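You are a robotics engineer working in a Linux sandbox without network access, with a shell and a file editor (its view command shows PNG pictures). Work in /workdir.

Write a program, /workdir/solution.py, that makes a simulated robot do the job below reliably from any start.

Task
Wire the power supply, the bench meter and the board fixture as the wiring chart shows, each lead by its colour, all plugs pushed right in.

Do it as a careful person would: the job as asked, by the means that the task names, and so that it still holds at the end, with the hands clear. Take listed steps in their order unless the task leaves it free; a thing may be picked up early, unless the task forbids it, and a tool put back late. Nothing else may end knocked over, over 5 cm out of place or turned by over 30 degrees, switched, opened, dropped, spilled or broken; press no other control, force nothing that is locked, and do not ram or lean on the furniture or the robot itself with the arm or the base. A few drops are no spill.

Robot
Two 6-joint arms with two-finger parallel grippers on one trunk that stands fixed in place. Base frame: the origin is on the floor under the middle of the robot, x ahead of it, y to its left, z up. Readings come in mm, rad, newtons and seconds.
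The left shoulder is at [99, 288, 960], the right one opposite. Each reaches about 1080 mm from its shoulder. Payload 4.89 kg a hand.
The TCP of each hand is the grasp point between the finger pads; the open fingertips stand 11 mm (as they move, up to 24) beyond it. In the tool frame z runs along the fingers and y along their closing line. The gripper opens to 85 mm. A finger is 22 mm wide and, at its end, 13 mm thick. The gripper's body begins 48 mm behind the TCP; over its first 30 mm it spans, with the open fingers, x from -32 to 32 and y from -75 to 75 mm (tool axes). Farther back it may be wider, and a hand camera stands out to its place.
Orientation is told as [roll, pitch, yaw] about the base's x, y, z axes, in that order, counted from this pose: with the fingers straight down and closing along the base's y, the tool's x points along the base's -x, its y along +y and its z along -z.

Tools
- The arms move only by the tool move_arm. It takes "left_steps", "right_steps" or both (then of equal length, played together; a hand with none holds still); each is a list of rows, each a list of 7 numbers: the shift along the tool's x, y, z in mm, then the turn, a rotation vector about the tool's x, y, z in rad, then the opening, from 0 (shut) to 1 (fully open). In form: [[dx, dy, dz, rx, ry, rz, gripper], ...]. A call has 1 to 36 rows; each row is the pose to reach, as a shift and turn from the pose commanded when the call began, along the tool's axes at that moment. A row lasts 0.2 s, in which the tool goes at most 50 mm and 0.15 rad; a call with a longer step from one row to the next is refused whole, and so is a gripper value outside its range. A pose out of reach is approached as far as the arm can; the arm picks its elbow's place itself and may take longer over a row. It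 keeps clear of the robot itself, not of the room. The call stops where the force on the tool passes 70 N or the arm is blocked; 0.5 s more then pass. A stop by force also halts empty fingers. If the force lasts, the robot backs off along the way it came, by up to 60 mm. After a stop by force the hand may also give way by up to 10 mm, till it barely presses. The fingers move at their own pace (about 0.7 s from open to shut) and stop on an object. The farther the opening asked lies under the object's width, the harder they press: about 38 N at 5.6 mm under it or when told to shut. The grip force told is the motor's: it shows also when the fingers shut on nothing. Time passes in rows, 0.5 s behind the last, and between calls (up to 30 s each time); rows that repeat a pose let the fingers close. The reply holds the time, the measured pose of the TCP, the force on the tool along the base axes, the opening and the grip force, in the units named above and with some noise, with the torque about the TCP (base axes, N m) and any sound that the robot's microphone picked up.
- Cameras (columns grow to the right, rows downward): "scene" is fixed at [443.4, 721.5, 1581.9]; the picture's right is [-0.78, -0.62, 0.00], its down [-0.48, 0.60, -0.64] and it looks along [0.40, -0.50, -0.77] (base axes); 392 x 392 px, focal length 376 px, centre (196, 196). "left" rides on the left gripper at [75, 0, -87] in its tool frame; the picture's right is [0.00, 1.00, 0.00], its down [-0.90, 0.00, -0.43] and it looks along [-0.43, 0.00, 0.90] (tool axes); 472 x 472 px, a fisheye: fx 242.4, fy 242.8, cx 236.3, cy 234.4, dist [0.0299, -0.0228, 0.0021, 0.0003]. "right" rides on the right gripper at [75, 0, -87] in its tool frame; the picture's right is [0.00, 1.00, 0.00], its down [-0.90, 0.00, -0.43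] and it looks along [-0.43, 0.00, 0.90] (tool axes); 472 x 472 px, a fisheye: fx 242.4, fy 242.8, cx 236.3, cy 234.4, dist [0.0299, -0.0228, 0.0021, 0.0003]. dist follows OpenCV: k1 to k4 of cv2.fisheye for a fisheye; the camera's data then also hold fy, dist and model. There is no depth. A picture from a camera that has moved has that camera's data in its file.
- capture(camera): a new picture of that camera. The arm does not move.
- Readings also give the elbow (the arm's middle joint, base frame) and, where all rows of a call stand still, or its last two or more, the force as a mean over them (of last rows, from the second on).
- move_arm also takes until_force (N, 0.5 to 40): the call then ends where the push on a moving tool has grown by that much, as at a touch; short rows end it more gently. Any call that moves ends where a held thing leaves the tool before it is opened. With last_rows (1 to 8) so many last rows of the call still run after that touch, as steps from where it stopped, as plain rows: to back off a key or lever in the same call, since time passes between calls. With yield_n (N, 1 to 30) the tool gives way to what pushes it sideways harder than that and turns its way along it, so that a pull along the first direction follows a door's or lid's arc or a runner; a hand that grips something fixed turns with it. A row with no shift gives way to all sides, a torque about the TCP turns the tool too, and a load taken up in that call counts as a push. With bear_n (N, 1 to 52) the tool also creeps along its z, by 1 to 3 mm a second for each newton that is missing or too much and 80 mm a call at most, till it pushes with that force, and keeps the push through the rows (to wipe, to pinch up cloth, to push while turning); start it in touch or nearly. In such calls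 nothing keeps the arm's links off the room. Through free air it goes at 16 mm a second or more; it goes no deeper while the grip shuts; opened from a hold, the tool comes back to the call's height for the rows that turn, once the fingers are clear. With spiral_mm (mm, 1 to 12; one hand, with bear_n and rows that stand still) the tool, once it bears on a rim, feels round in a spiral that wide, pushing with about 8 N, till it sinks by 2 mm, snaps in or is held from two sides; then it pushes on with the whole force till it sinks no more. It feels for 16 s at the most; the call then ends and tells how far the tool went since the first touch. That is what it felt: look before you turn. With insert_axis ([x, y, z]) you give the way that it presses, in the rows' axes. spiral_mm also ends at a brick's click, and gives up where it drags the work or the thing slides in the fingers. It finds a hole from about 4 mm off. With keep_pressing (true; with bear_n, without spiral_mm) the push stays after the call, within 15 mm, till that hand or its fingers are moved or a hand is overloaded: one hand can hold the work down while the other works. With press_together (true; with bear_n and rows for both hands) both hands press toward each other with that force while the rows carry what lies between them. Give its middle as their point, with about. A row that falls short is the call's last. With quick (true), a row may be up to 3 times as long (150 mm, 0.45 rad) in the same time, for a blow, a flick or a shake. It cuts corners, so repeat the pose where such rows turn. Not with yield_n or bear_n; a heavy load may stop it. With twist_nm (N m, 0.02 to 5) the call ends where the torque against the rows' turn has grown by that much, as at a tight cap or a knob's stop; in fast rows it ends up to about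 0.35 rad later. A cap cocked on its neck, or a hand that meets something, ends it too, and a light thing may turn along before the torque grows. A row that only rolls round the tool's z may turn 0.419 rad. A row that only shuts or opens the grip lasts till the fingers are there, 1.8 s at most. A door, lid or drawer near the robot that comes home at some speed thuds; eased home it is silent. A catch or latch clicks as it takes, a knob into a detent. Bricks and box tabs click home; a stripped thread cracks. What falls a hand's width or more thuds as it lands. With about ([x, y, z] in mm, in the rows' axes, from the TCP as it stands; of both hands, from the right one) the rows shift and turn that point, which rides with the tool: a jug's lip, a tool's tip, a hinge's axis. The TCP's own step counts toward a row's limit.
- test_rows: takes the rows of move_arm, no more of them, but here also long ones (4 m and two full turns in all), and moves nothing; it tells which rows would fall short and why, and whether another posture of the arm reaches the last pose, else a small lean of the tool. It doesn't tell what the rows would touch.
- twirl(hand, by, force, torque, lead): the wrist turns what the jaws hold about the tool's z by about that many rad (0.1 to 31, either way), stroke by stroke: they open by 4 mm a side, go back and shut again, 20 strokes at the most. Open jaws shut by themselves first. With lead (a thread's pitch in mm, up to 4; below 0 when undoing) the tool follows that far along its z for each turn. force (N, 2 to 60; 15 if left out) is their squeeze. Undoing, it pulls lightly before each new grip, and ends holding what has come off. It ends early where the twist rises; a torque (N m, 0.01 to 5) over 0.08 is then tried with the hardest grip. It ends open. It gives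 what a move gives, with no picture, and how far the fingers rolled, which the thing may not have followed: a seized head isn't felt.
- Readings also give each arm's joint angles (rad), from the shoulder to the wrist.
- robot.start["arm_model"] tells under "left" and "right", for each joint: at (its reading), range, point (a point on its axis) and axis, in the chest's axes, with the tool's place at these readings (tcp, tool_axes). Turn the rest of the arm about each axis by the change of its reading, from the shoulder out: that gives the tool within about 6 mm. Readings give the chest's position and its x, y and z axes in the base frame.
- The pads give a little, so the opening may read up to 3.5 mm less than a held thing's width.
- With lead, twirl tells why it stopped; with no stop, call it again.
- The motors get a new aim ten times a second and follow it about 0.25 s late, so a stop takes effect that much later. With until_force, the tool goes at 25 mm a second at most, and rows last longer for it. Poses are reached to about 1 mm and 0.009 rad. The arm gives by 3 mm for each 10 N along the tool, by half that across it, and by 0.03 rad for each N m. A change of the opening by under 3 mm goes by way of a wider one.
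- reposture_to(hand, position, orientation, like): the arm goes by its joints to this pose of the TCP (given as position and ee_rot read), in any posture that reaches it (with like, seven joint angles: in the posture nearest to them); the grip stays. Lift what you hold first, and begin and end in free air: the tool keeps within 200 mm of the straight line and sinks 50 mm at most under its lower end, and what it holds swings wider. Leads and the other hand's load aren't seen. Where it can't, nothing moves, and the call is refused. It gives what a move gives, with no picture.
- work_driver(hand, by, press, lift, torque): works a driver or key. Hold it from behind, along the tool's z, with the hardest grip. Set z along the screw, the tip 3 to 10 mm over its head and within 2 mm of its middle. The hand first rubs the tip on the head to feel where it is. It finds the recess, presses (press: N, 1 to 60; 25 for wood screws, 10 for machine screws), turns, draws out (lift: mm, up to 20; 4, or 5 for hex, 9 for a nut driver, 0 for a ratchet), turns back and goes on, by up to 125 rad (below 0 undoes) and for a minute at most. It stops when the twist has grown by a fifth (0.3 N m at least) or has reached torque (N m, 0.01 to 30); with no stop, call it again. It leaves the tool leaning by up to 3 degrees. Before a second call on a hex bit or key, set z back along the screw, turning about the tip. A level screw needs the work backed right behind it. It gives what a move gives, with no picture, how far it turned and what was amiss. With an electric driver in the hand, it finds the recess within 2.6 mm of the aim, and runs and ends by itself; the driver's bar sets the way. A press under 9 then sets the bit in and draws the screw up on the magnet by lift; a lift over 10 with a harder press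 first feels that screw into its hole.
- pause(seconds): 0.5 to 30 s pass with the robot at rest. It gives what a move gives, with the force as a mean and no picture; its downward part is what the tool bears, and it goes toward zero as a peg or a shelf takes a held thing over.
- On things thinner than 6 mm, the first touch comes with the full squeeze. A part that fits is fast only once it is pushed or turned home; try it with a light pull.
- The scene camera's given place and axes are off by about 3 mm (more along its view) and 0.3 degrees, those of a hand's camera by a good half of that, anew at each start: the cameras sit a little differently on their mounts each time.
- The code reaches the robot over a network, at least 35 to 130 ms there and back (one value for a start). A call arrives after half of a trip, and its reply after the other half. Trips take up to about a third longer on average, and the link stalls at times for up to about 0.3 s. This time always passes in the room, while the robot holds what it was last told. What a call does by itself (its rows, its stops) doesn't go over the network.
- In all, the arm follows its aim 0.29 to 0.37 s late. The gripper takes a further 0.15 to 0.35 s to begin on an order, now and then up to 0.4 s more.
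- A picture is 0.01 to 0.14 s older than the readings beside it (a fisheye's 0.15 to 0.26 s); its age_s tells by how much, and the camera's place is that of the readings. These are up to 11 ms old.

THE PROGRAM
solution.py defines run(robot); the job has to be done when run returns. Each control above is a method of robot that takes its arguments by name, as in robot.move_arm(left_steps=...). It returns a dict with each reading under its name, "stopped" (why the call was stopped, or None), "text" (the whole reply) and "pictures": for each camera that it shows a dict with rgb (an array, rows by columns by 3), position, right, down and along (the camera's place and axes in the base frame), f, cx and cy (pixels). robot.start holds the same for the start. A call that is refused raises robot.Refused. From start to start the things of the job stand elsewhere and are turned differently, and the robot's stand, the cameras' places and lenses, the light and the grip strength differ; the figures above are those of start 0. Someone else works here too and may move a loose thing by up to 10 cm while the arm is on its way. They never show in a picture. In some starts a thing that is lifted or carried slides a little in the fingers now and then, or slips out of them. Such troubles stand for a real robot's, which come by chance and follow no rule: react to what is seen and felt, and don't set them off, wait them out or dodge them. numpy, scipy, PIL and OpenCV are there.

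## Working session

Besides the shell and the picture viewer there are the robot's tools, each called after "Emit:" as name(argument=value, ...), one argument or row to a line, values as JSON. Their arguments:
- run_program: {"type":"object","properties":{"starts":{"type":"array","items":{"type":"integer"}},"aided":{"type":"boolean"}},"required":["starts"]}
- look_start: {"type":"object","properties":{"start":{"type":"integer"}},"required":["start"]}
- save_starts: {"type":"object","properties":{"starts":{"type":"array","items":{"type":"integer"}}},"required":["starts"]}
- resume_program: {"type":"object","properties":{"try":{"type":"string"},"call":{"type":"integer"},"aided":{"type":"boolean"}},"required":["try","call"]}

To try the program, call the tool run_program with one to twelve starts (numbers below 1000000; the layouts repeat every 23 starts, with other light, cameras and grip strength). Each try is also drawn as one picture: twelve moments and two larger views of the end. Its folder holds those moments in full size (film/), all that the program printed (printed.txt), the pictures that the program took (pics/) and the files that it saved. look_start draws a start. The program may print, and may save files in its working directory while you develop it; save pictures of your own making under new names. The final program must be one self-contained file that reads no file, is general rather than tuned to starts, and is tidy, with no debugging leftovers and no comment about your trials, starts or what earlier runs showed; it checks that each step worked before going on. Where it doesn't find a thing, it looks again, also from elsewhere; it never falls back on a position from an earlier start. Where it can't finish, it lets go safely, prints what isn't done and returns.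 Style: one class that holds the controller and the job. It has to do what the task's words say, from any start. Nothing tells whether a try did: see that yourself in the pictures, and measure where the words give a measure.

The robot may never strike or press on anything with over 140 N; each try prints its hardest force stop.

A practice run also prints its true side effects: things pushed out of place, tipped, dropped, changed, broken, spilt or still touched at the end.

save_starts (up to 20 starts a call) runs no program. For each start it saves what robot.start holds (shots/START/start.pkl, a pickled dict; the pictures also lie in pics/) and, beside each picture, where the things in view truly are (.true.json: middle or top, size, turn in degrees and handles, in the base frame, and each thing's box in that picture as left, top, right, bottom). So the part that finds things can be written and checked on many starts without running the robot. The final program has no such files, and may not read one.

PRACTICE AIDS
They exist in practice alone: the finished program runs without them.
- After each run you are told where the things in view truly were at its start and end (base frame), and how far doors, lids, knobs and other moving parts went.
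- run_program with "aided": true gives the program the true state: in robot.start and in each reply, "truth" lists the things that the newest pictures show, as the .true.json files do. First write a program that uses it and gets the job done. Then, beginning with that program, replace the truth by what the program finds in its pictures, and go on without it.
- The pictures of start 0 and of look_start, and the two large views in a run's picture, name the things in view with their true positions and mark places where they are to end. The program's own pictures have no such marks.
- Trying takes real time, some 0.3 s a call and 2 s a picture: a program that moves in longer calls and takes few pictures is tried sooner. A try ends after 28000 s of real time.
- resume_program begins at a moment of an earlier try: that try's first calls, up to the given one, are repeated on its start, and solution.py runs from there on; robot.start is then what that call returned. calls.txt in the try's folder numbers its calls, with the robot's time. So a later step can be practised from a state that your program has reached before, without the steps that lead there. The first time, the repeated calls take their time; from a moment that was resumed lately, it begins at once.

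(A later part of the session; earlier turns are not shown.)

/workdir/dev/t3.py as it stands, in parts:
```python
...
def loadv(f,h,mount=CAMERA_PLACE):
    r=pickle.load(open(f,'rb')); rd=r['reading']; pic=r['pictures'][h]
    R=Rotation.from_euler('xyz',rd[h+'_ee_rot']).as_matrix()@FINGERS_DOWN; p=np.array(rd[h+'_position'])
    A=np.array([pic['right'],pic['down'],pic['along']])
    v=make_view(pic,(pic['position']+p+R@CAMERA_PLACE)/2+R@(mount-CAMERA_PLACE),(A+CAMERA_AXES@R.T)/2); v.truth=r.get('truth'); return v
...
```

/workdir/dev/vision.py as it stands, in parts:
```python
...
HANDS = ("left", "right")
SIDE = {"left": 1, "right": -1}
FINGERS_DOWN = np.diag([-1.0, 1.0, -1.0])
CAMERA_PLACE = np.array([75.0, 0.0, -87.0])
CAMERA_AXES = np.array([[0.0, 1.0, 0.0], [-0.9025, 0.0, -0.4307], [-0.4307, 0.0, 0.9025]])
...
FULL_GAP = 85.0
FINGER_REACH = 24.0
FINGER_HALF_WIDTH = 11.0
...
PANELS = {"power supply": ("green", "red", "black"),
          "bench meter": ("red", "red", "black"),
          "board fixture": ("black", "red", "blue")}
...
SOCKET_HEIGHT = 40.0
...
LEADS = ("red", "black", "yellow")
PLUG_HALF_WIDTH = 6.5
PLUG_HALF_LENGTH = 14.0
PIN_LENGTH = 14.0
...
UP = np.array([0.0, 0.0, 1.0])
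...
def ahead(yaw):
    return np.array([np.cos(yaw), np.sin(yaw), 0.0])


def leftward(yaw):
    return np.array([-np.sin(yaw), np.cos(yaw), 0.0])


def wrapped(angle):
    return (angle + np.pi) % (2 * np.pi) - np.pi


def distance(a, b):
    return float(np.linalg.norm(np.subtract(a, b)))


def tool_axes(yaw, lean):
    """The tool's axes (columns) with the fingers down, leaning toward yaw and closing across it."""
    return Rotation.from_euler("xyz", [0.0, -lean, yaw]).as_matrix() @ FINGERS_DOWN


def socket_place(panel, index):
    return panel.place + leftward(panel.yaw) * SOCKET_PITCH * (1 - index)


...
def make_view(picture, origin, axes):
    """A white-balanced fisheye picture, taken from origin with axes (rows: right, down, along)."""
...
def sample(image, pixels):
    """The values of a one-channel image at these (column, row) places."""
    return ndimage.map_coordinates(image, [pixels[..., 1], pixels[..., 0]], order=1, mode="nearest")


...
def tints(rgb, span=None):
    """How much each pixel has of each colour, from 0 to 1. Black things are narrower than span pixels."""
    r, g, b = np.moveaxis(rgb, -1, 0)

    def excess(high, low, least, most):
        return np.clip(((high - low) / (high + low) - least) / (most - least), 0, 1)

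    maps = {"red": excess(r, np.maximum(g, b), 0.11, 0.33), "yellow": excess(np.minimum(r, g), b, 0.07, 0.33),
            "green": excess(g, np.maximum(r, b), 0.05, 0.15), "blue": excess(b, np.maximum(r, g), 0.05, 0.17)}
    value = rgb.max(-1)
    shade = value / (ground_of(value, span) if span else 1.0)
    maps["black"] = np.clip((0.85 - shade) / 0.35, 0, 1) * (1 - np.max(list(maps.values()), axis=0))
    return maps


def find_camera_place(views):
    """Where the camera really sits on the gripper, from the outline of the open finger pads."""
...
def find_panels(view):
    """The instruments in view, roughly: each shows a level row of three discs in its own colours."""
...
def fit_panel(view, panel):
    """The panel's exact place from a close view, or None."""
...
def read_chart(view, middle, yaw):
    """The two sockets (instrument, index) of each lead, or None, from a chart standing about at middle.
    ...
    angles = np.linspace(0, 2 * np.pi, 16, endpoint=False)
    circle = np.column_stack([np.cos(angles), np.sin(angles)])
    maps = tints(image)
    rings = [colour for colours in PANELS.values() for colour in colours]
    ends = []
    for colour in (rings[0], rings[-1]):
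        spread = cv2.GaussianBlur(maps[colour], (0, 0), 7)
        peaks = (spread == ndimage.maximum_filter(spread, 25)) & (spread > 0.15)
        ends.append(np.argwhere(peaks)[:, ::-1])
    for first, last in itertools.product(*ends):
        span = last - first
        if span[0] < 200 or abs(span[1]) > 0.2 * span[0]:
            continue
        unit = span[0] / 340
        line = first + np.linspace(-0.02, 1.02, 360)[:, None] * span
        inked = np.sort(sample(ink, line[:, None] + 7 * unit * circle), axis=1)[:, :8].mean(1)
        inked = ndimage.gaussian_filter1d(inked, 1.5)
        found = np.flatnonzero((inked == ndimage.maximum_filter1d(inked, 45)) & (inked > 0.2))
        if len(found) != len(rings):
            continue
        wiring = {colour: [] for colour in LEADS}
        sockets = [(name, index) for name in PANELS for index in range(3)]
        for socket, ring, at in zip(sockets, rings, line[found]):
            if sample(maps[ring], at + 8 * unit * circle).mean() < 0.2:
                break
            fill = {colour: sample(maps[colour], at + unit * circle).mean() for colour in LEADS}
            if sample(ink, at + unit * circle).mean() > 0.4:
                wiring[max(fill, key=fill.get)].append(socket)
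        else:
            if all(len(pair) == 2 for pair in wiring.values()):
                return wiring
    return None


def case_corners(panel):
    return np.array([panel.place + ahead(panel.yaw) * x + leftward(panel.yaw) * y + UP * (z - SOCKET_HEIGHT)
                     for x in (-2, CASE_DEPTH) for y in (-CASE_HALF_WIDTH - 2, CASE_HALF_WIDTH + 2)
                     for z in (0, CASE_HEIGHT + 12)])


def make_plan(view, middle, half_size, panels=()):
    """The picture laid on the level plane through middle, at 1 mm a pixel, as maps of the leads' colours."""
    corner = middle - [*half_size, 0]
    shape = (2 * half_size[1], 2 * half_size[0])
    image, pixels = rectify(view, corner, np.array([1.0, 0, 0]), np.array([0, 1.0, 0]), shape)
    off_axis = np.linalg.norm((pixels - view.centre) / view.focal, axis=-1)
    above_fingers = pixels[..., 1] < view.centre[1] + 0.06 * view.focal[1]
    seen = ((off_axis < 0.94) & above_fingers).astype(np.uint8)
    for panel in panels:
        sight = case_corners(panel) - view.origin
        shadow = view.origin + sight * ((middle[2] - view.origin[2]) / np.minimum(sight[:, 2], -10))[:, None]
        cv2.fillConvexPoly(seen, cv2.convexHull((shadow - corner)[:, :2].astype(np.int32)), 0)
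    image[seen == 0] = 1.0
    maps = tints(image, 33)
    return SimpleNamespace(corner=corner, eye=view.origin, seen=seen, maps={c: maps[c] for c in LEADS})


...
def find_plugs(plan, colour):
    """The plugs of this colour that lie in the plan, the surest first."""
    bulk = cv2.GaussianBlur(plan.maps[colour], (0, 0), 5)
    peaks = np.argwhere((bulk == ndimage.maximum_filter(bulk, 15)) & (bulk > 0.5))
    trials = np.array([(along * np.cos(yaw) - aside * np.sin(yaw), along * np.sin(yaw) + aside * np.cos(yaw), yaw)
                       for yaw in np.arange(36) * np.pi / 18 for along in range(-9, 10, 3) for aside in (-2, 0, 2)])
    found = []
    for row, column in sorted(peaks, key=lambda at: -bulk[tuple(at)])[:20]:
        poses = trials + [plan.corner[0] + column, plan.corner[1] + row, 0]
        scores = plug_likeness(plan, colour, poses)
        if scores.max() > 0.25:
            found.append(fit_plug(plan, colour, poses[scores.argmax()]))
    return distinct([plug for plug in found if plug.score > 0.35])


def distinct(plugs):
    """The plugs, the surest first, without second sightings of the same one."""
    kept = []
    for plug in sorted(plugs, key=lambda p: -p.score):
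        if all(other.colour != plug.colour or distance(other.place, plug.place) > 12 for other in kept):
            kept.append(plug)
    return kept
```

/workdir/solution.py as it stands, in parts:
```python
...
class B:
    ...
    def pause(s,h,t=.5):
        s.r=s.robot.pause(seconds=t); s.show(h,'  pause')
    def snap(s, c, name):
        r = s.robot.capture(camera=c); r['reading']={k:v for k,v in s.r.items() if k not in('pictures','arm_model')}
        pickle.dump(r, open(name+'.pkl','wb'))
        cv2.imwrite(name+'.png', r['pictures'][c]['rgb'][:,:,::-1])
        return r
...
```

View /workdir/m1.png

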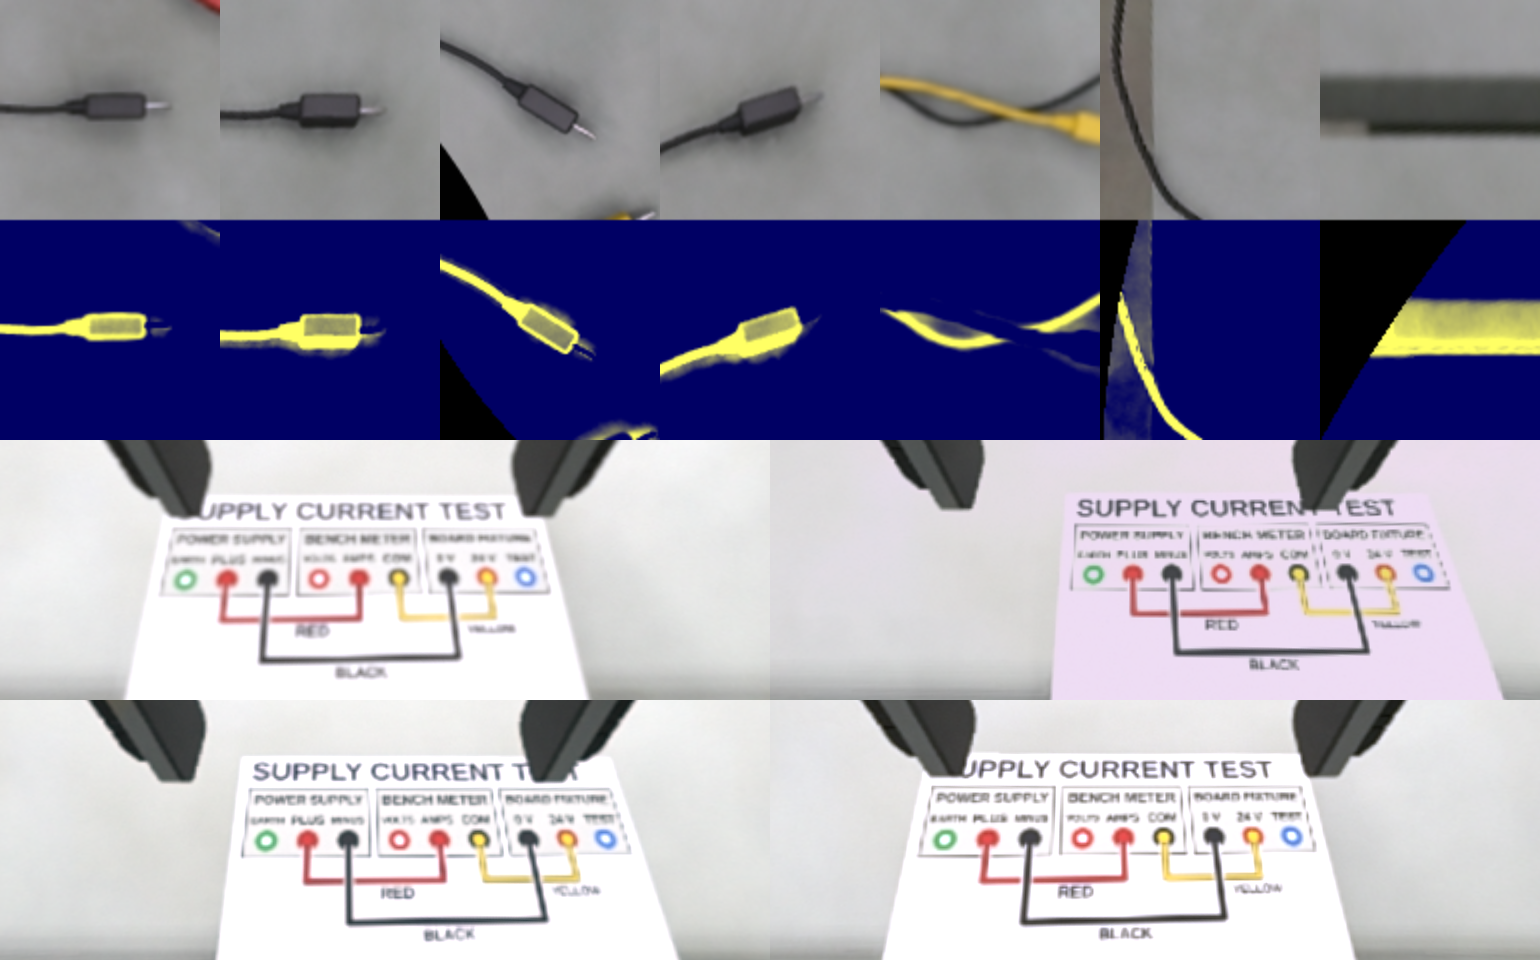

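```bash
cd /workdir; python3 - <<'EOF'
s=open('dev/vision.py').read()
s=s.replace("np.clip((0.85 - shade) / 0.35, 0, 1)","np.clip((0.83 - shade) / 0.25, 0, 1)")
s=s.replace("maps = tints(image, 33)","maps = tints(image, 41)")
s=s.replace("ndimage.maximum_filter(bulk, 15)) & (bulk > 0.5)","ndimage.maximum_filter(bulk, 15)) & (bulk > 0.45)")
s=s.replace("range(-9, 10, 3)","range(-9, 19, 3)")
s=s.replace("""    for panel in panels:
        sight = case_corners(panel) - view.origin
""","""    for pair in itertools.pairwise(sorted(panels, key=lambda panel: panel.place[1])):
        sight = np.vstack([case_corners(panel) for panel in pair]) - view.origin
""")
open('dev/vision.py','w').write(s)
s=s.replace("        if len(found) != len(rings):","        print('found',first,last,found,inked[found])\n        if len(found) != len(rings):").replace("            if sample(maps[ring]","            print(ring,sample(maps[ring], at + 8 * unit * circle).mean().round(2),sample(ink, at + unit * circle).mean().round(2),end='; ')\n            if sample(maps[ring]").replace("        ends.append(","        print(colour,spread.max())\n        ends.append(")
open('dev/vdbg.py','w').write(s)
EOF
python3 - <<'EOF'
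import sys,glob;sys.path.insert(0,'/workdir/dev')
from t3 import *
import vdbg
for s in (29,30,34,45,23):
    v=loadv(glob.glob(f'/workdir/runs/00[56]_start{s}/l1.pkl')[0],'left'); print(s,vdbg.read_chart(v,np.array([1150,100,930.]),0) is not None)
EOF
```

```text
green 0.27166992
blue 0.31383216
found [179 140] [520 136] [  8  50  91 143 184 224 274 313 352] [0.37 0.49 0.54 0.43 0.52 0.56 0.51 0.5  0.38]
green 0.73 0.0; red 0.68 0.69; black 0.98 0.74; red 0.56 0.01; red 0.65 0.69; black 0.53 0.62; black 0.97 0.74; red 0.19 0.63; 29 False
green 0.47560874
blue 0.22983193
found [319 134] [649 133] [  6  47  88 140 180 221 272 312 351] [0.44 0.51 0.55 0.48 0.53 0.55 0.51 0.5  0.4 ]
green 1.0 0.06; red 0.72 0.66; black 0.92 0.71; red 0.8 0.04; red 0.7 0.66; black 0.47 0.57; black 0.92 0.72; red 0.16 0.56; 30 False
green 0.41338354
blue 0.3809855
found [260 141] [600 138] [  8  50  91 143 183 224 274 313 352] [0.46 0.55 0.6  0.48 0.54 0.59 0.56 0.54 0.46]
green 0.98 0.01; red 0.78 0.69; black 0.97 0.75; red 0.76 -0.0; red 0.72 0.69; black 0.66 0.63; black 0.94 0.75; red 0.17 0.63; 34 False
green 0.44031003
blue 0.403674
found [169 140] [516 136] [  7  50  92 144 185 225 275 314 352] [0.45 0.56 0.58 0.52 0.53 0.58 0.56 0.58 0.49]
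green 0.99 0.01; red 0.79 0.69; black 0.94 0.74; red 0.95 0.02; red 0.75 0.7; black 0.2 0.65; 45 False
green 0.36531055
blue 0.43652153
found [105 138] [438 140] [  7  47  87 138 179 219 271 311 353] [0.42 0.54 0.58 0.54 0.54 0.63 0.57 0.58 0.53]
green 0.88 0.01; red 0.7 0.69; black 0.96 0.74; red 0.91 0.01; red 0.77 0.69; black 0.27 0.64; black 0.93 0.74; red 0.5 0.65; blue 0.98 0.02; 23 True
```

```bash
cd /workdir; python3 - <<'EOF'
s=open('dev/vision.py').read()
s=s.replace("""            if sample(maps[ring], at + 8 * unit * circle).mean() < 0.2:
                break
            fill = {colour: sample(maps[colour], at + unit * circle).mean() for colour in LEADS}
            if sample(ink, at + unit * circle).mean() > 0.4:
                wiring[max(fill, key=fill.get)].append(socket)
""","""            if sample(ink, at + unit * circle).mean() > 0.35:
                fill = {colour: sample(maps[colour], at + unit * circle).mean() for colour in LEADS}
                wiring[max(fill, key=fill.get)].append(socket)
            elif sample(maps[ring], at + 8 * unit * circle).mean() < 0.2:
                break
""")
open('dev/vision.py','w').write(s)
EOF
python3 dev/t3.py | grep -v "chart ok [0-9.]*s$"
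cat > dev/job.py <<'EOF'


# ---------------------------------------------------------------- the job

class Wirer:
    """Moves the two arms, and wires the instruments with them."""

    LEAN = np.radians(10)
    APPROACH_GAP = 26.0
    CARRY_HEIGHT = 68.0
    LANE = 85.0

    def __init__(self, robot):
        self.robot = robot
        self.state = robot.start
        self.gap = {hand: FULL_GAP for hand in HANDS}
        self.camera_place = {hand: CAMERA_PLACE for hand in HANDS}
        chest = np.array(self.state["chest position"])
        self.shoulder = {hand: chest + self.state["arm_model"][hand]["point"][0] for hand in HANDS}
        self.panels = {}
        self.bench = None
        self.wiring = None
        self.filled = {}

    # ------------------------------------------------------------ controller

    def pose(self, hand):
        turn = Rotation.from_euler("xyz", self.state[f"{hand}_ee_rot"]).as_matrix()
        return np.array(self.state[f"{hand}_position"]), turn @ FINGERS_DOWN

    def move_hands(self, goals, pace=40.0, **options):
        """Takes hands straight to their (place, axes), at pace mm a row. False if the move was stopped."""
        while True:
            ways = {}
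            for hand, (place, axes) in goals.items():
                here, facing = self.pose(hand)
                ways[hand] = np.append(facing.T @ (place - here), Rotation.from_matrix(facing.T @ axes).as_rotvec())
            count = max(int(max(np.linalg.norm(way[:3]) / pace, np.linalg.norm(way[3:]) / 0.13)) + 1
                        for way in ways.values())
            steps = {f"{hand}_steps": [[*(way * row / count).tolist(), self.gap[hand] / FULL_GAP]
                                       for row in range(1, min(count, 36) + 1)] for hand, way in ways.items()}
            self.state = self.robot.move_arm(**steps, **options)
            if self.state["stopped"] or count <= 36:
                return not self.state["stopped"]

    def move(self, hand, place, axes, pace=40.0, **options):
        return self.move_hands({hand: (place, axes)}, pace, **options)

    def hold_still(self, hand, rows, **options):
        steps = [[0.0] * 6 + [self.gap[hand] / FULL_GAP]] * rows
        self.state = self.robot.move_arm(**{f"{hand}_steps": steps}, **options)

    def grip(self, hand, gap):
        """Works the fingers and gives the gap that they reach."""
        self.gap[hand] = gap
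        self.hold_still(hand, 2)
        return self.state[f"{hand}_finger_gap"]

    def settle(self):
        self.state = self.robot.pause(seconds=0.5)

    def look(self, hand):
        """A view from the hand's camera. Its place is the mean of two noisy readings."""
        self.settle()
        picture = self.robot.capture(camera=hand)["pictures"][hand]
        place, axes = self.pose(hand)
        origin = place + axes @ self.camera_place[hand]
        told_origin = picture["position"] + axes @ (self.camera_place[hand] - CAMERA_PLACE)
        told_axes = np.array([picture["right"], picture["down"], picture["along"]])
        return make_view(picture, (origin + told_origin) / 2, (CAMERA_AXES @ axes.T + told_axes) / 2)

    def reaches(self, hand, place, axes):
        """Whether the arm takes this pose with its elbow still bent."""
        wrist = place - 242 * axes[:, 2] - self.shoulder[hand]
        outward = np.sqrt(max(wrist[0] ** 2 + wrist[1] ** 2 - 133 ** 2, 0))
        return outward > 250 and np.hypot(outward - 100, wrist[2]) < 800

    def rest_pose(self, hand):
        return self.shoulder[hand] + [470, 130 * SIDE[hand], 110], tool_axes(0, 0)

    def make_room(self, hand):
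        """Takes the other hand out of this one's way."""
        other = HANDS[hand == "left"]
        if distance(self.pose(other)[0], self.rest_pose(other)[0]) > 20:
            self.move(other, *self.rest_pose(other))

    # ------------------------------------------------------------ survey

    def calibrate(self, hand, views):
        place = find_camera_place(views)
        if place is not None:
            self.camera_place[hand] = place
        return place is not None

    def find_instruments(self):
        height = min(self.pose(hand)[0][2] for hand in HANDS)
        views = {hand: [] for hand in HANDS}
        for forward, aside, lean in ((650, 70, 0.0), (690, 70, 0.2), (700, 180, 0.3), (700, -60, 0.3), (600, 0, 0.3)):
            self.move_hands({hand: (np.array([self.shoulder[hand][0] + forward, aside + 220 * SIDE[hand], height]),
                                    tool_axes(0, lean)) for hand in HANDS})
            for hand in HANDS:
                view = self.look(hand)
                views[hand].append(view)
                for name, panel in find_panels(view).items():
                    panel.range = distance(panel.place, view.origin)
                    if name not in self.panels or panel.range < self.panels[name].range:
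                        self.panels[name] = panel
            if lean and len(self.panels) == len(PANELS) and all(self.calibrate(hand, views[hand]) for hand in HANDS):
                return True
        return False

    def measure_panel(self, name):
        for back, up, aside in ((70, 75, 0), (60, 90, 20), (90, 110, -20)):
            panel = self.panels[name]
            place = panel.place - back * ahead(panel.yaw) + up * UP + aside * leftward(panel.yaw)
            axes = tool_axes(panel.yaw, np.radians(25))
            hand = "left" if self.reaches("left", place, axes) else "right"
            self.make_room(hand)
            self.move(hand, place, axes)
            view = self.look(hand)
            exact = fit_panel(view, find_panels(view).get(name, panel))
            if exact and distance(exact.place, panel.place) < 25:
                self.panels[name] = exact
                return True
        return False

    def find_wiring(self):
        for forward, up, aside, lean in ((0, 220, 0, 62), (20, 240, 70, 65), (20, 240, -70, 65), (-80, 260, 0, 55)):
            place = self.middle + forward * ahead(self.yaw) + up * UP + aside * leftward(self.yaw)
            hand = "left" if place[1] > 0 else "right"
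            self.make_room(hand)
            self.move(hand, place, tool_axes(self.yaw, np.radians(lean)))
            self.wiring = read_chart(self.look(hand), self.middle + 265 * ahead(self.yaw) + 150 * UP, self.yaw)
            if self.wiring:
                return True
        return False

    def survey(self):
        if not self.find_instruments():
            return False
        if not all(self.measure_panel(name) for name in sorted(PANELS, key=lambda n: self.panels[n].place[1])):
            return False
        self.middle = np.mean([panel.place for panel in self.panels.values()], axis=0)
        self.yaw = np.mean([panel.yaw for panel in self.panels.values()])
        self.bench = self.middle[2] - SOCKET_HEIGHT
        return self.find_wiring()

    def seat(self, socket):
        """The place and yaw of a plug that is right in this socket."""
        panel = self.panels[socket[0]]
        place = socket_place(panel, socket[1]) - PLUG_HALF_LENGTH * ahead(panel.yaw)
        return np.array([*place[:2], self.middle[2]]), panel.yaw

    def plan_of(self, view, middle, half_size):
        return make_plan(view, np.array([*middle[:2], self.bench + PLUG_HALF_WIDTH]), half_size, self.panels.values())

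    def loose_plugs(self, plan, colour):
        """The plugs of this colour in the plan, without those that stick in sockets."""
        images = []
        for socket in self.filled:
            sight = self.seat(socket)[0] - plan.eye
            images.append(plan.eye + sight * (plan.corner[2] - plan.eye[2]) / sight[2])
        return [plug for plug in find_plugs(plan, colour) if all(distance(plug.place, at) > 25 for at in images)]

    def scan(self):
        """The loose plugs on the bench."""
        for hand in HANDS:
            self.gap[hand] = FULL_GAP
        self.move_hands({hand: (self.middle - 130 * ahead(self.yaw) + 200 * SIDE[hand] * leftward(self.yaw) + 210 * UP,
                                tool_axes(self.yaw, 0)) for hand in HANDS})
        plugs = []
        for hand in HANDS:
            view = self.look(hand)
            plan = self.plan_of(view, view.origin + [110, 50 * SIDE[hand], 0], (230, 320))
            plugs += [plug for colour in LEADS for plug in self.loose_plugs(plan, colour)]
        return distinct(plugs)

    # ------------------------------------------------------------ handling

    def hand_pose(self, hold, place, yaw):
        """The pose of the hand that puts its plug at this place and yaw."""
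        axes = tool_axes(yaw, hold.lean)
        return place - axes @ hold.offset, axes

    def new_hold(self, hand, lean, clearance=1.5):
        """A grip from above: the offset is the plug's place in the tool frame."""
        tips = UP * (clearance + FINGER_HALF_WIDTH * np.sin(lean) - PLUG_HALF_WIDTH) - 2 * ahead(0)
        return SimpleNamespace(hand=hand, lean=lean, offset=np.array([0, 0, FINGER_REACH]) - tool_axes(0, lean).T @ tips)

    def pick(self, hold, plug):
        hand = hold.hand
        self.make_room(hand)
        place, axes = self.hand_pose(hold, plug.place, plug.yaw)
        self.gap[hand] = self.APPROACH_GAP
        self.move(hand, place + 130 * UP, axes)
        for _ in range(4):
            self.move(hand, place + 55 * UP, axes)
            found = self.loose_plugs(self.plan_of(self.look(hand), plug.place, (90, 90)), plug.colour)
            found = [other for other in found if distance(other.place, plug.place) < 40]
            if not found:
                return False
            settled = distance(found[0].place, plug.place) < 5 and abs(wrapped(found[0].yaw - plug.yaw)) < 0.1
            plug = found[0]
            place, axes = self.hand_pose(hold, plug.place, plug.yaw)
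            if settled:
                break
        else:
            return False
        self.move(hand, place + 18 * UP, axes)
        self.move(hand, place + 5 * UP, axes, 5, until_force=5)
        self.move(hand, place, axes, 2, until_force=5)
        gap = self.grip(hand, 0)
        if abs(gap - 2 * PLUG_HALF_WIDTH) > 2:
            self.grip(hand, self.APPROACH_GAP)
            self.move(hand, place + 100 * UP, axes)
            return False
        here, facing = self.pose(hand)
        hold.offset[2] += (here + facing @ hold.offset - plug.place)[2]
        hold.plug = plug
        return True

    def carry(self, hold, place, yaw):
        """Lifts the plug, takes it along the instruments' fronts and leaves it over this place."""
        start, start_yaw = hold.plug.place, hold.plug.yaw
        lift = UP * (self.bench + self.CARRY_HEIGHT)
        backing = max((start - self.middle) @ ahead(self.yaw) + self.LANE, 0)
        stops = [(start, start_yaw), (start - backing * ahead(self.yaw), start_yaw), (place, yaw)]
        for at, heading in stops:
            if not self.move(hold.hand, *self.hand_pose(hold, at * [1, 1, 0] + lift, heading), 15, until_force=8):
                return False
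            self.look(hold.hand)
        return True

    def put_down(self, hold, place, yaw):
        self.move(hold.hand, *self.hand_pose(hold, place + UP, yaw), 5, until_force=5)
        self.grip(hold.hand, self.APPROACH_GAP)

    def insert(self, hold, socket):
        hand = hold.hand
        seat, yaw = self.seat(socket)
        for back in (PIN_LENGTH + 25, PIN_LENGTH + 8, PIN_LENGTH + 3):
            if not self.move(hand, *self.hand_pose(hold, seat - back * ahead(yaw), yaw), 5, until_force=8):
                return False
            self.look(hand)
        self.hold_still(hand, 3, bear_n=25, spiral_mm=5, insert_axis=(self.pose(hand)[1].T @ ahead(yaw)).tolist())
        snapped = "snap" in self.state["text"]
        self.look(hand)
        self.grip(hand, self.APPROACH_GAP)
        return snapped

    def rise(self, hand):
        place, axes = self.pose(hand)
        self.move(hand, place + 40 * UP - 5 * axes[:, 2], axes, 15)
        self.move(hand, np.array([*place[:2], self.bench + 160]) - 20 * ahead(self.yaw), axes)

    # ------------------------------------------------------------ the job

    def next_step(self, plugs):
        for colour in self.ORDER:
            sockets = sorted((s for s in self.wiring[colour] if s not in self.filled), key=lambda s: self.seat(s)[0][1])
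            loose = sorted([p for p in plugs if p.colour == colour][:len(sockets)], key=lambda p: p.place[1])
            if loose:
                return max(zip(loose, sockets), key=lambda pair: abs(pair[0].place[1] - self.seat(pair[1])[0][1])
                           + 50 * (pair[0].place[1] - np.mean([p.place[1] for p in loose])) / 85
                           * np.sign(self.seat(pair[1])[0][1] - pair[0].place[1]))
        return None

    ORDER = ("black", "red", "yellow")

    def plug_in(self, plug, socket):
        holds = [self.new_hold(hand, lean) for lean in (self.LEAN, 2 * self.LEAN) for hand in HANDS]
        holds = [hold for hold in holds if self.reaches(hold.hand, *self.hand_pose(hold, plug.place, plug.yaw))]
        seat, yaw = self.seat(socket)
        direct = [hold for hold in holds if self.reaches(hold.hand, *self.hand_pose(hold, seat, yaw))]
        hold = (direct or holds)[0]
        if self.pick(hold, plug):
            if direct:
                if self.carry(hold, seat - self.LANE * ahead(yaw), yaw) and self.insert(hold, socket):
                    self.filled[socket] = plug.colour
            else:
                spot = np.array([self.middle[0] - 150, 0, plug.place[2]])
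                self.carry(hold, spot, yaw)
                self.put_down(hold, spot, yaw)
            self.grip(hold.hand, self.APPROACH_GAP)
        self.rise(hold.hand)

    def run(self):
        if not self.survey():
            print("Not done: the instruments or the chart were not found.")
            return
        for _ in range(12):
            step = self.next_step(self.scan())
            if not step:
                break
            self.plug_in(*step)
        self.move_hands({hand: self.rest_pose(hand) for hand in HANDS})


def run(robot):
    Wirer(robot).run()
EOF
cat > dev/debug.py <<'EOF'


# ================= DEV ONLY =================
import pickle, time
np.set_printoptions(suppress=True, linewidth=220, precision=1)
LOG = []
def log(*a):
    LOG.append(' '.join(str(x) for x in a))
def brief(x):
    if isinstance(x, SimpleNamespace):
        if hasattr(x, 'colour') and hasattr(x, 'place'): return f'<{x.colour} {x.place[:2].round()} {np.degrees(x.yaw):.0f} s{getattr(x,"score",0):.2f}>'
        if hasattr(x, 'hand'): return f'<{x.hand} lean{np.degrees(x.lean):.0f}>'
        return '<..>'
    if isinstance(x, (list, tuple)): return '[' + ' '.join(brief(y) for y in x) + ']'
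    if isinstance(x, float): return f'{x:.2f}'
    return str(x)
class Dev(Wirer):
    n = 0; held = None
    def look(self, hand):
        v = super().look(hand)
        self.n += 1
        r = self.robot.last_capture
        import inspect
        who = inspect.stack()[1].function
        place, axes = self.pose(hand)
        pickle.dump(dict(picture=r['pictures'][hand], truth=r.get('truth'), hand=hand, who=who, place=place, axes=axes, camera_place=self.camera_place[hand],
                         origin=v.origin, vaxes=v.axes, gap=self.state[hand+'_finger_gap'], panels={k: vars(p) for k, p in self.panels.items()}, bench=self.bench,
                         filled=dict(self.filled), hold={k: x for k, x in vars(self.held).items() if not isinstance(x, SimpleNamespace)} if self.held else None,
                         colour=self.held.plug.colour if self.held and hasattr(self.held, 'plug') else None), open(f'v{self.n:03d}.pkl', 'wb'))
        cv2.imwrite(f'v{self.n:03d}.jpg', r['pictures'][hand]['rgb'][:, :, ::-1])
        msg = f'    v{self.n:03d} {hand} {who}'
        if self.gap[hand] == 0 and self.held and r.get('truth'):
            T = [t for t in r['truth'] if 'plug' in t['name']]
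            if T:
                t = min(T, key=lambda t: distance(t['centre'], place)); yaw = np.radians(t['yaw'] + 90)
                q = axes.T @ (np.array(t['centre']) + (axes @ tool_axes(0, self.held.lean).T)[:, 0] - place) - self.held.offset
                msg += f" inhand {tool_axes(0, self.held.lean) @ q} tilt {t['tilt']} gap {self.state[hand+'_finger_gap']} F {self.state[hand+'_wrist_force']}"
        log(msg)
        return v
class Spy:
    def __init__(s, robot): s._r = robot
    def __getattr__(s, k): return getattr(s._r, k)
    def capture(s, **kw):
        s.last_capture = s._r.capture(**kw); return s.last_capture
    def move_arm(s, **kw):
        r = s._r.move_arm(**kw)
        ex = [l[:150] for l in r['text'].split('\n') if not l.startswith(('left_', 'right_', 'clock', 'chest')) and 'joints allow' not in l]
        if ex: log('      !', r['clock'], ex, [r[h + '_wrist_force'] for h in HANDS if h + '_steps' in kw])
        return r
def traced(name):
    f = getattr(Wirer, name)
    def g(self, *a, **k):
        if a and isinstance(a[0], SimpleNamespace) and hasattr(a[0], 'hand'): self.held = a[0]
        out = f(self, *a, **k)
        log(f"{self.state['clock']:.0f}s {name}", *map(brief, a), '->', brief(out))
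        return out
    setattr(Dev, name, g)
for name in TRACE:
    if hasattr(Wirer, name): traced(name)
def run(robot):
    w = Dev(Spy(robot))
    try:
        w.run()
    finally:
        open('log.txt', 'w').write('\n'.join(LOG) + '\n')
        print('filled', len(w.filled))
EOF
cat > dev/build.sh <<'EOF'
#!/bin/bash
# build.sh dev|final [extra dev file]
cd /workdir
if [ "$1" = final ]; then cat dev/vision.py dev/job.py > solution.py; else
(cat dev/vision.py dev/job.py; echo; cat dev/trace.py dev/debug.py $2) > solution.py; fi
python3 -m py_compile solution.py
EOF
echo "TRACE = 'survey scan next_step pick carry insert put_down'.split()" > dev/trace.py; chmod +x dev/build.sh; dev/build.sh dev
```

```text
23 3 chart ok FALSE r0 black [ 918. -371.  746.] 0.43 FALSE r1 black [ 932. -362.  746.] 0.43 1.9s
24 3 chart ok FALSE r0 black [583. -63. 746.] 0.48 FALSE l2 black [863. 641. 746.] 0.48 FALSE l4 black [764.   9. 746.] 0.45 1.5s
25 3 chart ok FALSE r0 black [ 780. -466.  746.] 0.40 FALSE r0 black [ 897. -467.  746.] 0.40 FALSE r0 black [ 741. -466.  746.] 0.40 FALSE r0 black [ 825. -466.  746.] 0.38 FALSE r0 black [ 869. -467.  746.] 0.38 FALSE r0 black [ 729. -466.  746.] 0.38 1.5s
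26 3 chart ok FALSE l0 black [727. 437. 746.] 0.37 MISS r0 black [744. 227. 746.] dy 354 FALSE r0 black [ 919. -370.  746.] 0.40 FALSE r0 black [ 666. -367.  746.] 0.36 FALSE r1 black [ 935. -361.  746.] 0.41 FALSE r1 black [ 880. -359.  746.] 0.40 1.7s
27 3 chart ok FALSE l0 black [699. 236. 746.] 0.38 FALSE r0 black [ 712. -465.  746.] 0.47 FALSE r0 black [ 761. -467.  746.] 0.40 FALSE r0 black [ 743. -467.  746.] 0.39 FALSE r0 black [ 927. -463.  746.] 0.39 FALSE r0 black [ 895. -467.  746.] 0.38 FALSE r0 black [ 807. -467.  746.] 0.36 FALSE r0 black [ 839. -467.  746.] 0.36 FALSE r0 black [ 860. -466.  746.] 0.35 FALSE l4 black [659. 217. 746.] 0.38 FALSE l4 black [697. 233. 746.] 0.35 1.8s
29 3 chart ok FALSE r1 black [758. -73. 746.] 0.36 1.7s
30 3 chart ok FALSE l4 black [708. -86. 746.] 0.39 1.5s
31 3 chart ok FALSE r0 black [ 766. -417.  746.] 0.38 FALSE r0 black [ 873. -417.  746.] 0.37 FALSE r0 black [ 703. -417.  746.] 0.37 FALSE r0 black [ 677. -418.  746.] 0.36 FALSE r0 black [ 742. -417.  746.] 0.36 FALSE r0 black [ 790. -417.  746.] 0.36 FALSE r0 black [ 812. -417.  746.] 0.35 FALSE r0 black [ 916. -416.  746.] 0.35 1.8s
32 3 chart ok FALSE l0 black [585. 154. 746.] 0.43 FALSE l2 black [926. 334. 746.] 0.43 FALSE l2 black [883. 640. 746.] 0.37 FALSE l2 black [934. 641. 746.] 0.37 FALSE r1 black [744. -75. 746.] 0.36 1.8s
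33 3 chart ok FALSE r0 black [ 579. -132.  746.] 0.37 FALSE l2 black [927. 333. 746.] 0.49 FALSE l2 black [934. 641. 746.] 0.47 FALSE l2 black [870. 641. 746.] 0.45 FALSE l2 black [906. 640. 746.] 0.36 1.5s
34 3 chart ok FALSE r0 black [ 867. -469.  746.] 0.40 FALSE r0 black [ 747. -468.  746.] 0.40 FALSE r0 black [ 817. -468.  746.] 0.39 FALSE r0 black [ 841. -469.  746.] 0.37 FALSE r0 black [ 718. -468.  746.] 0.36 1.5s
35 3 chart ok FALSE r0 black [ 666. -418.  746.] 0.50 FALSE r0 black [ 705. -417.  746.] 0.37 FALSE r0 black [ 855. -417.  746.] 0.37 FALSE r0 black [ 897. -417.  746.] 0.36 FALSE r0 black [ 729. -417.  746.] 0.36 FALSE r0 black [ 768. -418.  746.] 0.36 FALSE r0 black [ 885. -417.  746.] 0.35 1.6s
37 3 chart ok FALSE l0 black [676. 260. 746.] 0.44 FALSE l0 black [687. 265. 746.] 0.40 FALSE r0 black [ 774. -468.  746.] 0.40 FALSE r0 black [ 871. -467.  746.] 0.39 FALSE r0 black [ 811. -467.  746.] 0.37 FALSE r0 black [770. 246. 746.] 0.35 FALSE l2 black [710. 265. 746.] 0.35 MISS l3 black [744.  58. 746.] dy -71 FALSE l3 black [744. 252. 746.] 0.40 FALSE l4 black [673. 259. 746.] 0.52 1.9s
38 3 chart ok FALSE l0 black [587. 199. 746.] 0.45 FALSE r0 black [ 921. -416.  746.] 0.44 FALSE r0 black [ 793. -417.  746.] 0.37 FALSE r0 black [ 717. -417.  746.] 0.37 FALSE r0 black [ 752. -417.  746.] 0.37 FALSE r0 black [ 880. -417.  746.] 0.36 FALSE r0 black [ 699. -417.  746.] 0.35 1.8s
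39 3 chart ok FALSE r0 black [ 672. -416.  746.] 0.47 FALSE r0 black [ 920. -418.  746.] 0.45 FALSE r0 black [ 808. -416.  746.] 0.39 FALSE r0 black [ 766. -416.  746.] 0.38 FALSE r0 black [ 732. -416.  746.] 0.37 FALSE r0 black [ 876. -417.  746.] 0.37 FALSE r0 black [ 780. -416.  746.] 0.36 1.9s
40 3 chart ok FALSE l2 black [864. 642. 746.] 0.51 FALSE l2 black [916. 333. 746.] 0.45 FALSE l2 black [924. 644. 746.] 0.45 1.9s
41 3 chart ok FALSE r0 black [ 922. -466.  746.] 0.43 FALSE r0 black [ 775. -466.  746.] 0.39 FALSE r0 black [ 811. -466.  746.] 0.39 FALSE r0 black [ 902. -466.  746.] 0.38 FALSE r0 black [ 842. -466.  746.] 0.38 FALSE r0 black [ 733. -466.  746.] 0.37 2.0s
42 3 chart ok FALSE l2 black [862. 642. 746.] 0.46 FALSE l2 black [919. 334. 746.] 0.41 1.8s
43 3 chart ok FALSE r0 black [ 790. -417.  746.] 0.38 FALSE r0 black [ 742. -418.  746.] 0.38 FALSE r0 black [ 762. -417.  746.] 0.38 FALSE r0 black [ 705. -417.  746.] 0.37 FALSE r0 black [ 896. -418.  746.] 0.37 2.0s
44 3 chart ok FALSE r0 black [ 817. -466.  746.] 0.39 FALSE r0 black [ 794. -467.  746.] 0.38 FALSE r0 black [ 730. -466.  746.] 0.38 FALSE r0 black [ 902. -467.  746.] 0.36 FALSE r0 black [ 778. -466.  746.] 0.35 1.7s
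45 3 chart ok FALSE r0 black [ 715. -467.  746.] 0.42 FALSE r0 black [ 758. -468.  746.] 0.39 FALSE r0 black [ 833. -469.  746.] 0.39 FALSE r0 black [ 872. -468.  746.] 0.36 1.7s
80 [-0.06 -0.11 -0.02] [0.65 0.53 0.17] [1.77 1.25 0.43]
0 red 48 [-0.34 -0.13 -0.5   0.98] [0.75 1.08 1.   0.03] [2.15 3.04 2.72 1.  ] 0.8784042596817017
0 black 85 [-0.43  0.35 -3.85  0.7 ] [ 0.96  0.84 26.19  0.09] [  3.75   2.69 172.61   0.94] 0.42942553758621216
0 yellow 69 [-0.21  0.26  0.22  0.98] [0.71 0.91 0.94 0.03] [2.24 2.84 2.47 1.  ] 0.8773691058158875
1 red 61 [-0.9  -0.13 -0.74  0.92] [0.89 1.11 1.34 0.12] [2.47 3.78 5.56 1.  ] 0.39498692750930786
1 black 80 [-0.86  0.24  0.08  0.84] [1.01 1.09 0.9  0.1 ] [3.39 3.94 2.75 1.  ] 0.3745782971382141
1 yellow 52 [-0.81  0.22  0.68  0.89] [0.88 1.01 1.14 0.09] [2.72 2.57 3.26 0.98] 0.5445278882980347
```

Emit:
run_program(
  starts=[0,3],
  aided=true,
)

```text
start 0: the program ran to its end; ended at 476 s after 299 calls; force stops 0; side effects: none; picture: runs/008_start0/film.png
truly, at the start (base frame, mm): yellow test lead middle [675.0, 468.0, 743.0]; yellow test plug middle [793.0, 554.0, 746.0], turned -90.0 degrees; yellow test plug middle [794.0, 384.0, 746.0], turned -90.0 degrees; black test lead middle [638.0, 263.0, 743.0]; black test plug middle [756.0, 348.0, 746.0], turned -90.0 degrees; black test plug middle [755.0, 178.0, 746.0], turned -90.0 degrees; red test lead middle [695.0, -36.0, 743.0]; red test plug middle [798.0, 67.0, 746.0], turned -81.0 degrees; red test plug middle [826.0, -100.0, 746.0], turned -81.0 degrees
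truly, at the end (base frame, mm): yellow test lead middle [756.0, 119.0, 757.0]; yellow test plug middle [872.0, 195.0, 780.0], turned -90.0 degrees; yellow test plug middle [872.0, 40.0, 780.0], turned -90.0 degrees; black test lead middle [786.0, 241.0, 756.0]; black test plug middle [872.0, 395.0, 780.0], turned -90.0 degrees; black test plug middle [872.0, 85.0, 780.0], turned -91.0 degrees; red test lead middle [759.0, 338.0, 758.0]; red test plug middle [872.0, 440.0, 780.0], turned -90.0 degrees; red test plug middle [872.0, 240.0, 780.0], turned -90.0 degrees
filled 6

start 3: the program ran to its end; ended at 422 s after 287 calls; force stops 0; side effects: none; picture: runs/008_start3/film.png
truly, at the start (base frame, mm): yellow test lead middle [686.0, 540.0, 743.0]; yellow test plug middle [830.0, 554.0, 746.0], turned -120.0 degrees; yellow test plug middle [745.0, 407.0, 747.0], turned -121.0 degrees; black test lead middle [705.0, 365.0, 743.0]; black test plug middle [850.0, 359.0, 746.0], turned -128.0 degrees; black test plug middle [745.0, 226.0, 746.0], turned -128.0 degrees; red test lead middle [687.0, 28.0, 743.0]; red test plug middle [809.0, 107.0, 746.0], turned -93.0 degrees; red test plug middle [801.0, -63.0, 746.0], turned -93.0 degrees
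truly, at the end (base frame, mm): yellow test lead middle [754.0, 121.0, 759.0]; yellow test plug middle [872.0, 195.0, 780.0], turned -90.0 degrees; yellow test plug middle [872.0, 40.0, 780.0], turned -90.0 degrees; black test lead middle [782.0, 250.0, 763.0]; black test plug middle [872.0, 395.0, 780.0], turned -90.0 degrees; black test plug middle [871.0, 85.0, 780.0], turned -91.0 degrees; red test lead middle [774.0, 308.0, 757.0]; red test plug middle [872.0, 440.0, 780.0], turned -90.0 degrees; red test plug middle [872.0, 239.0, 780.0], turned -90.0 degrees
filled 6
```

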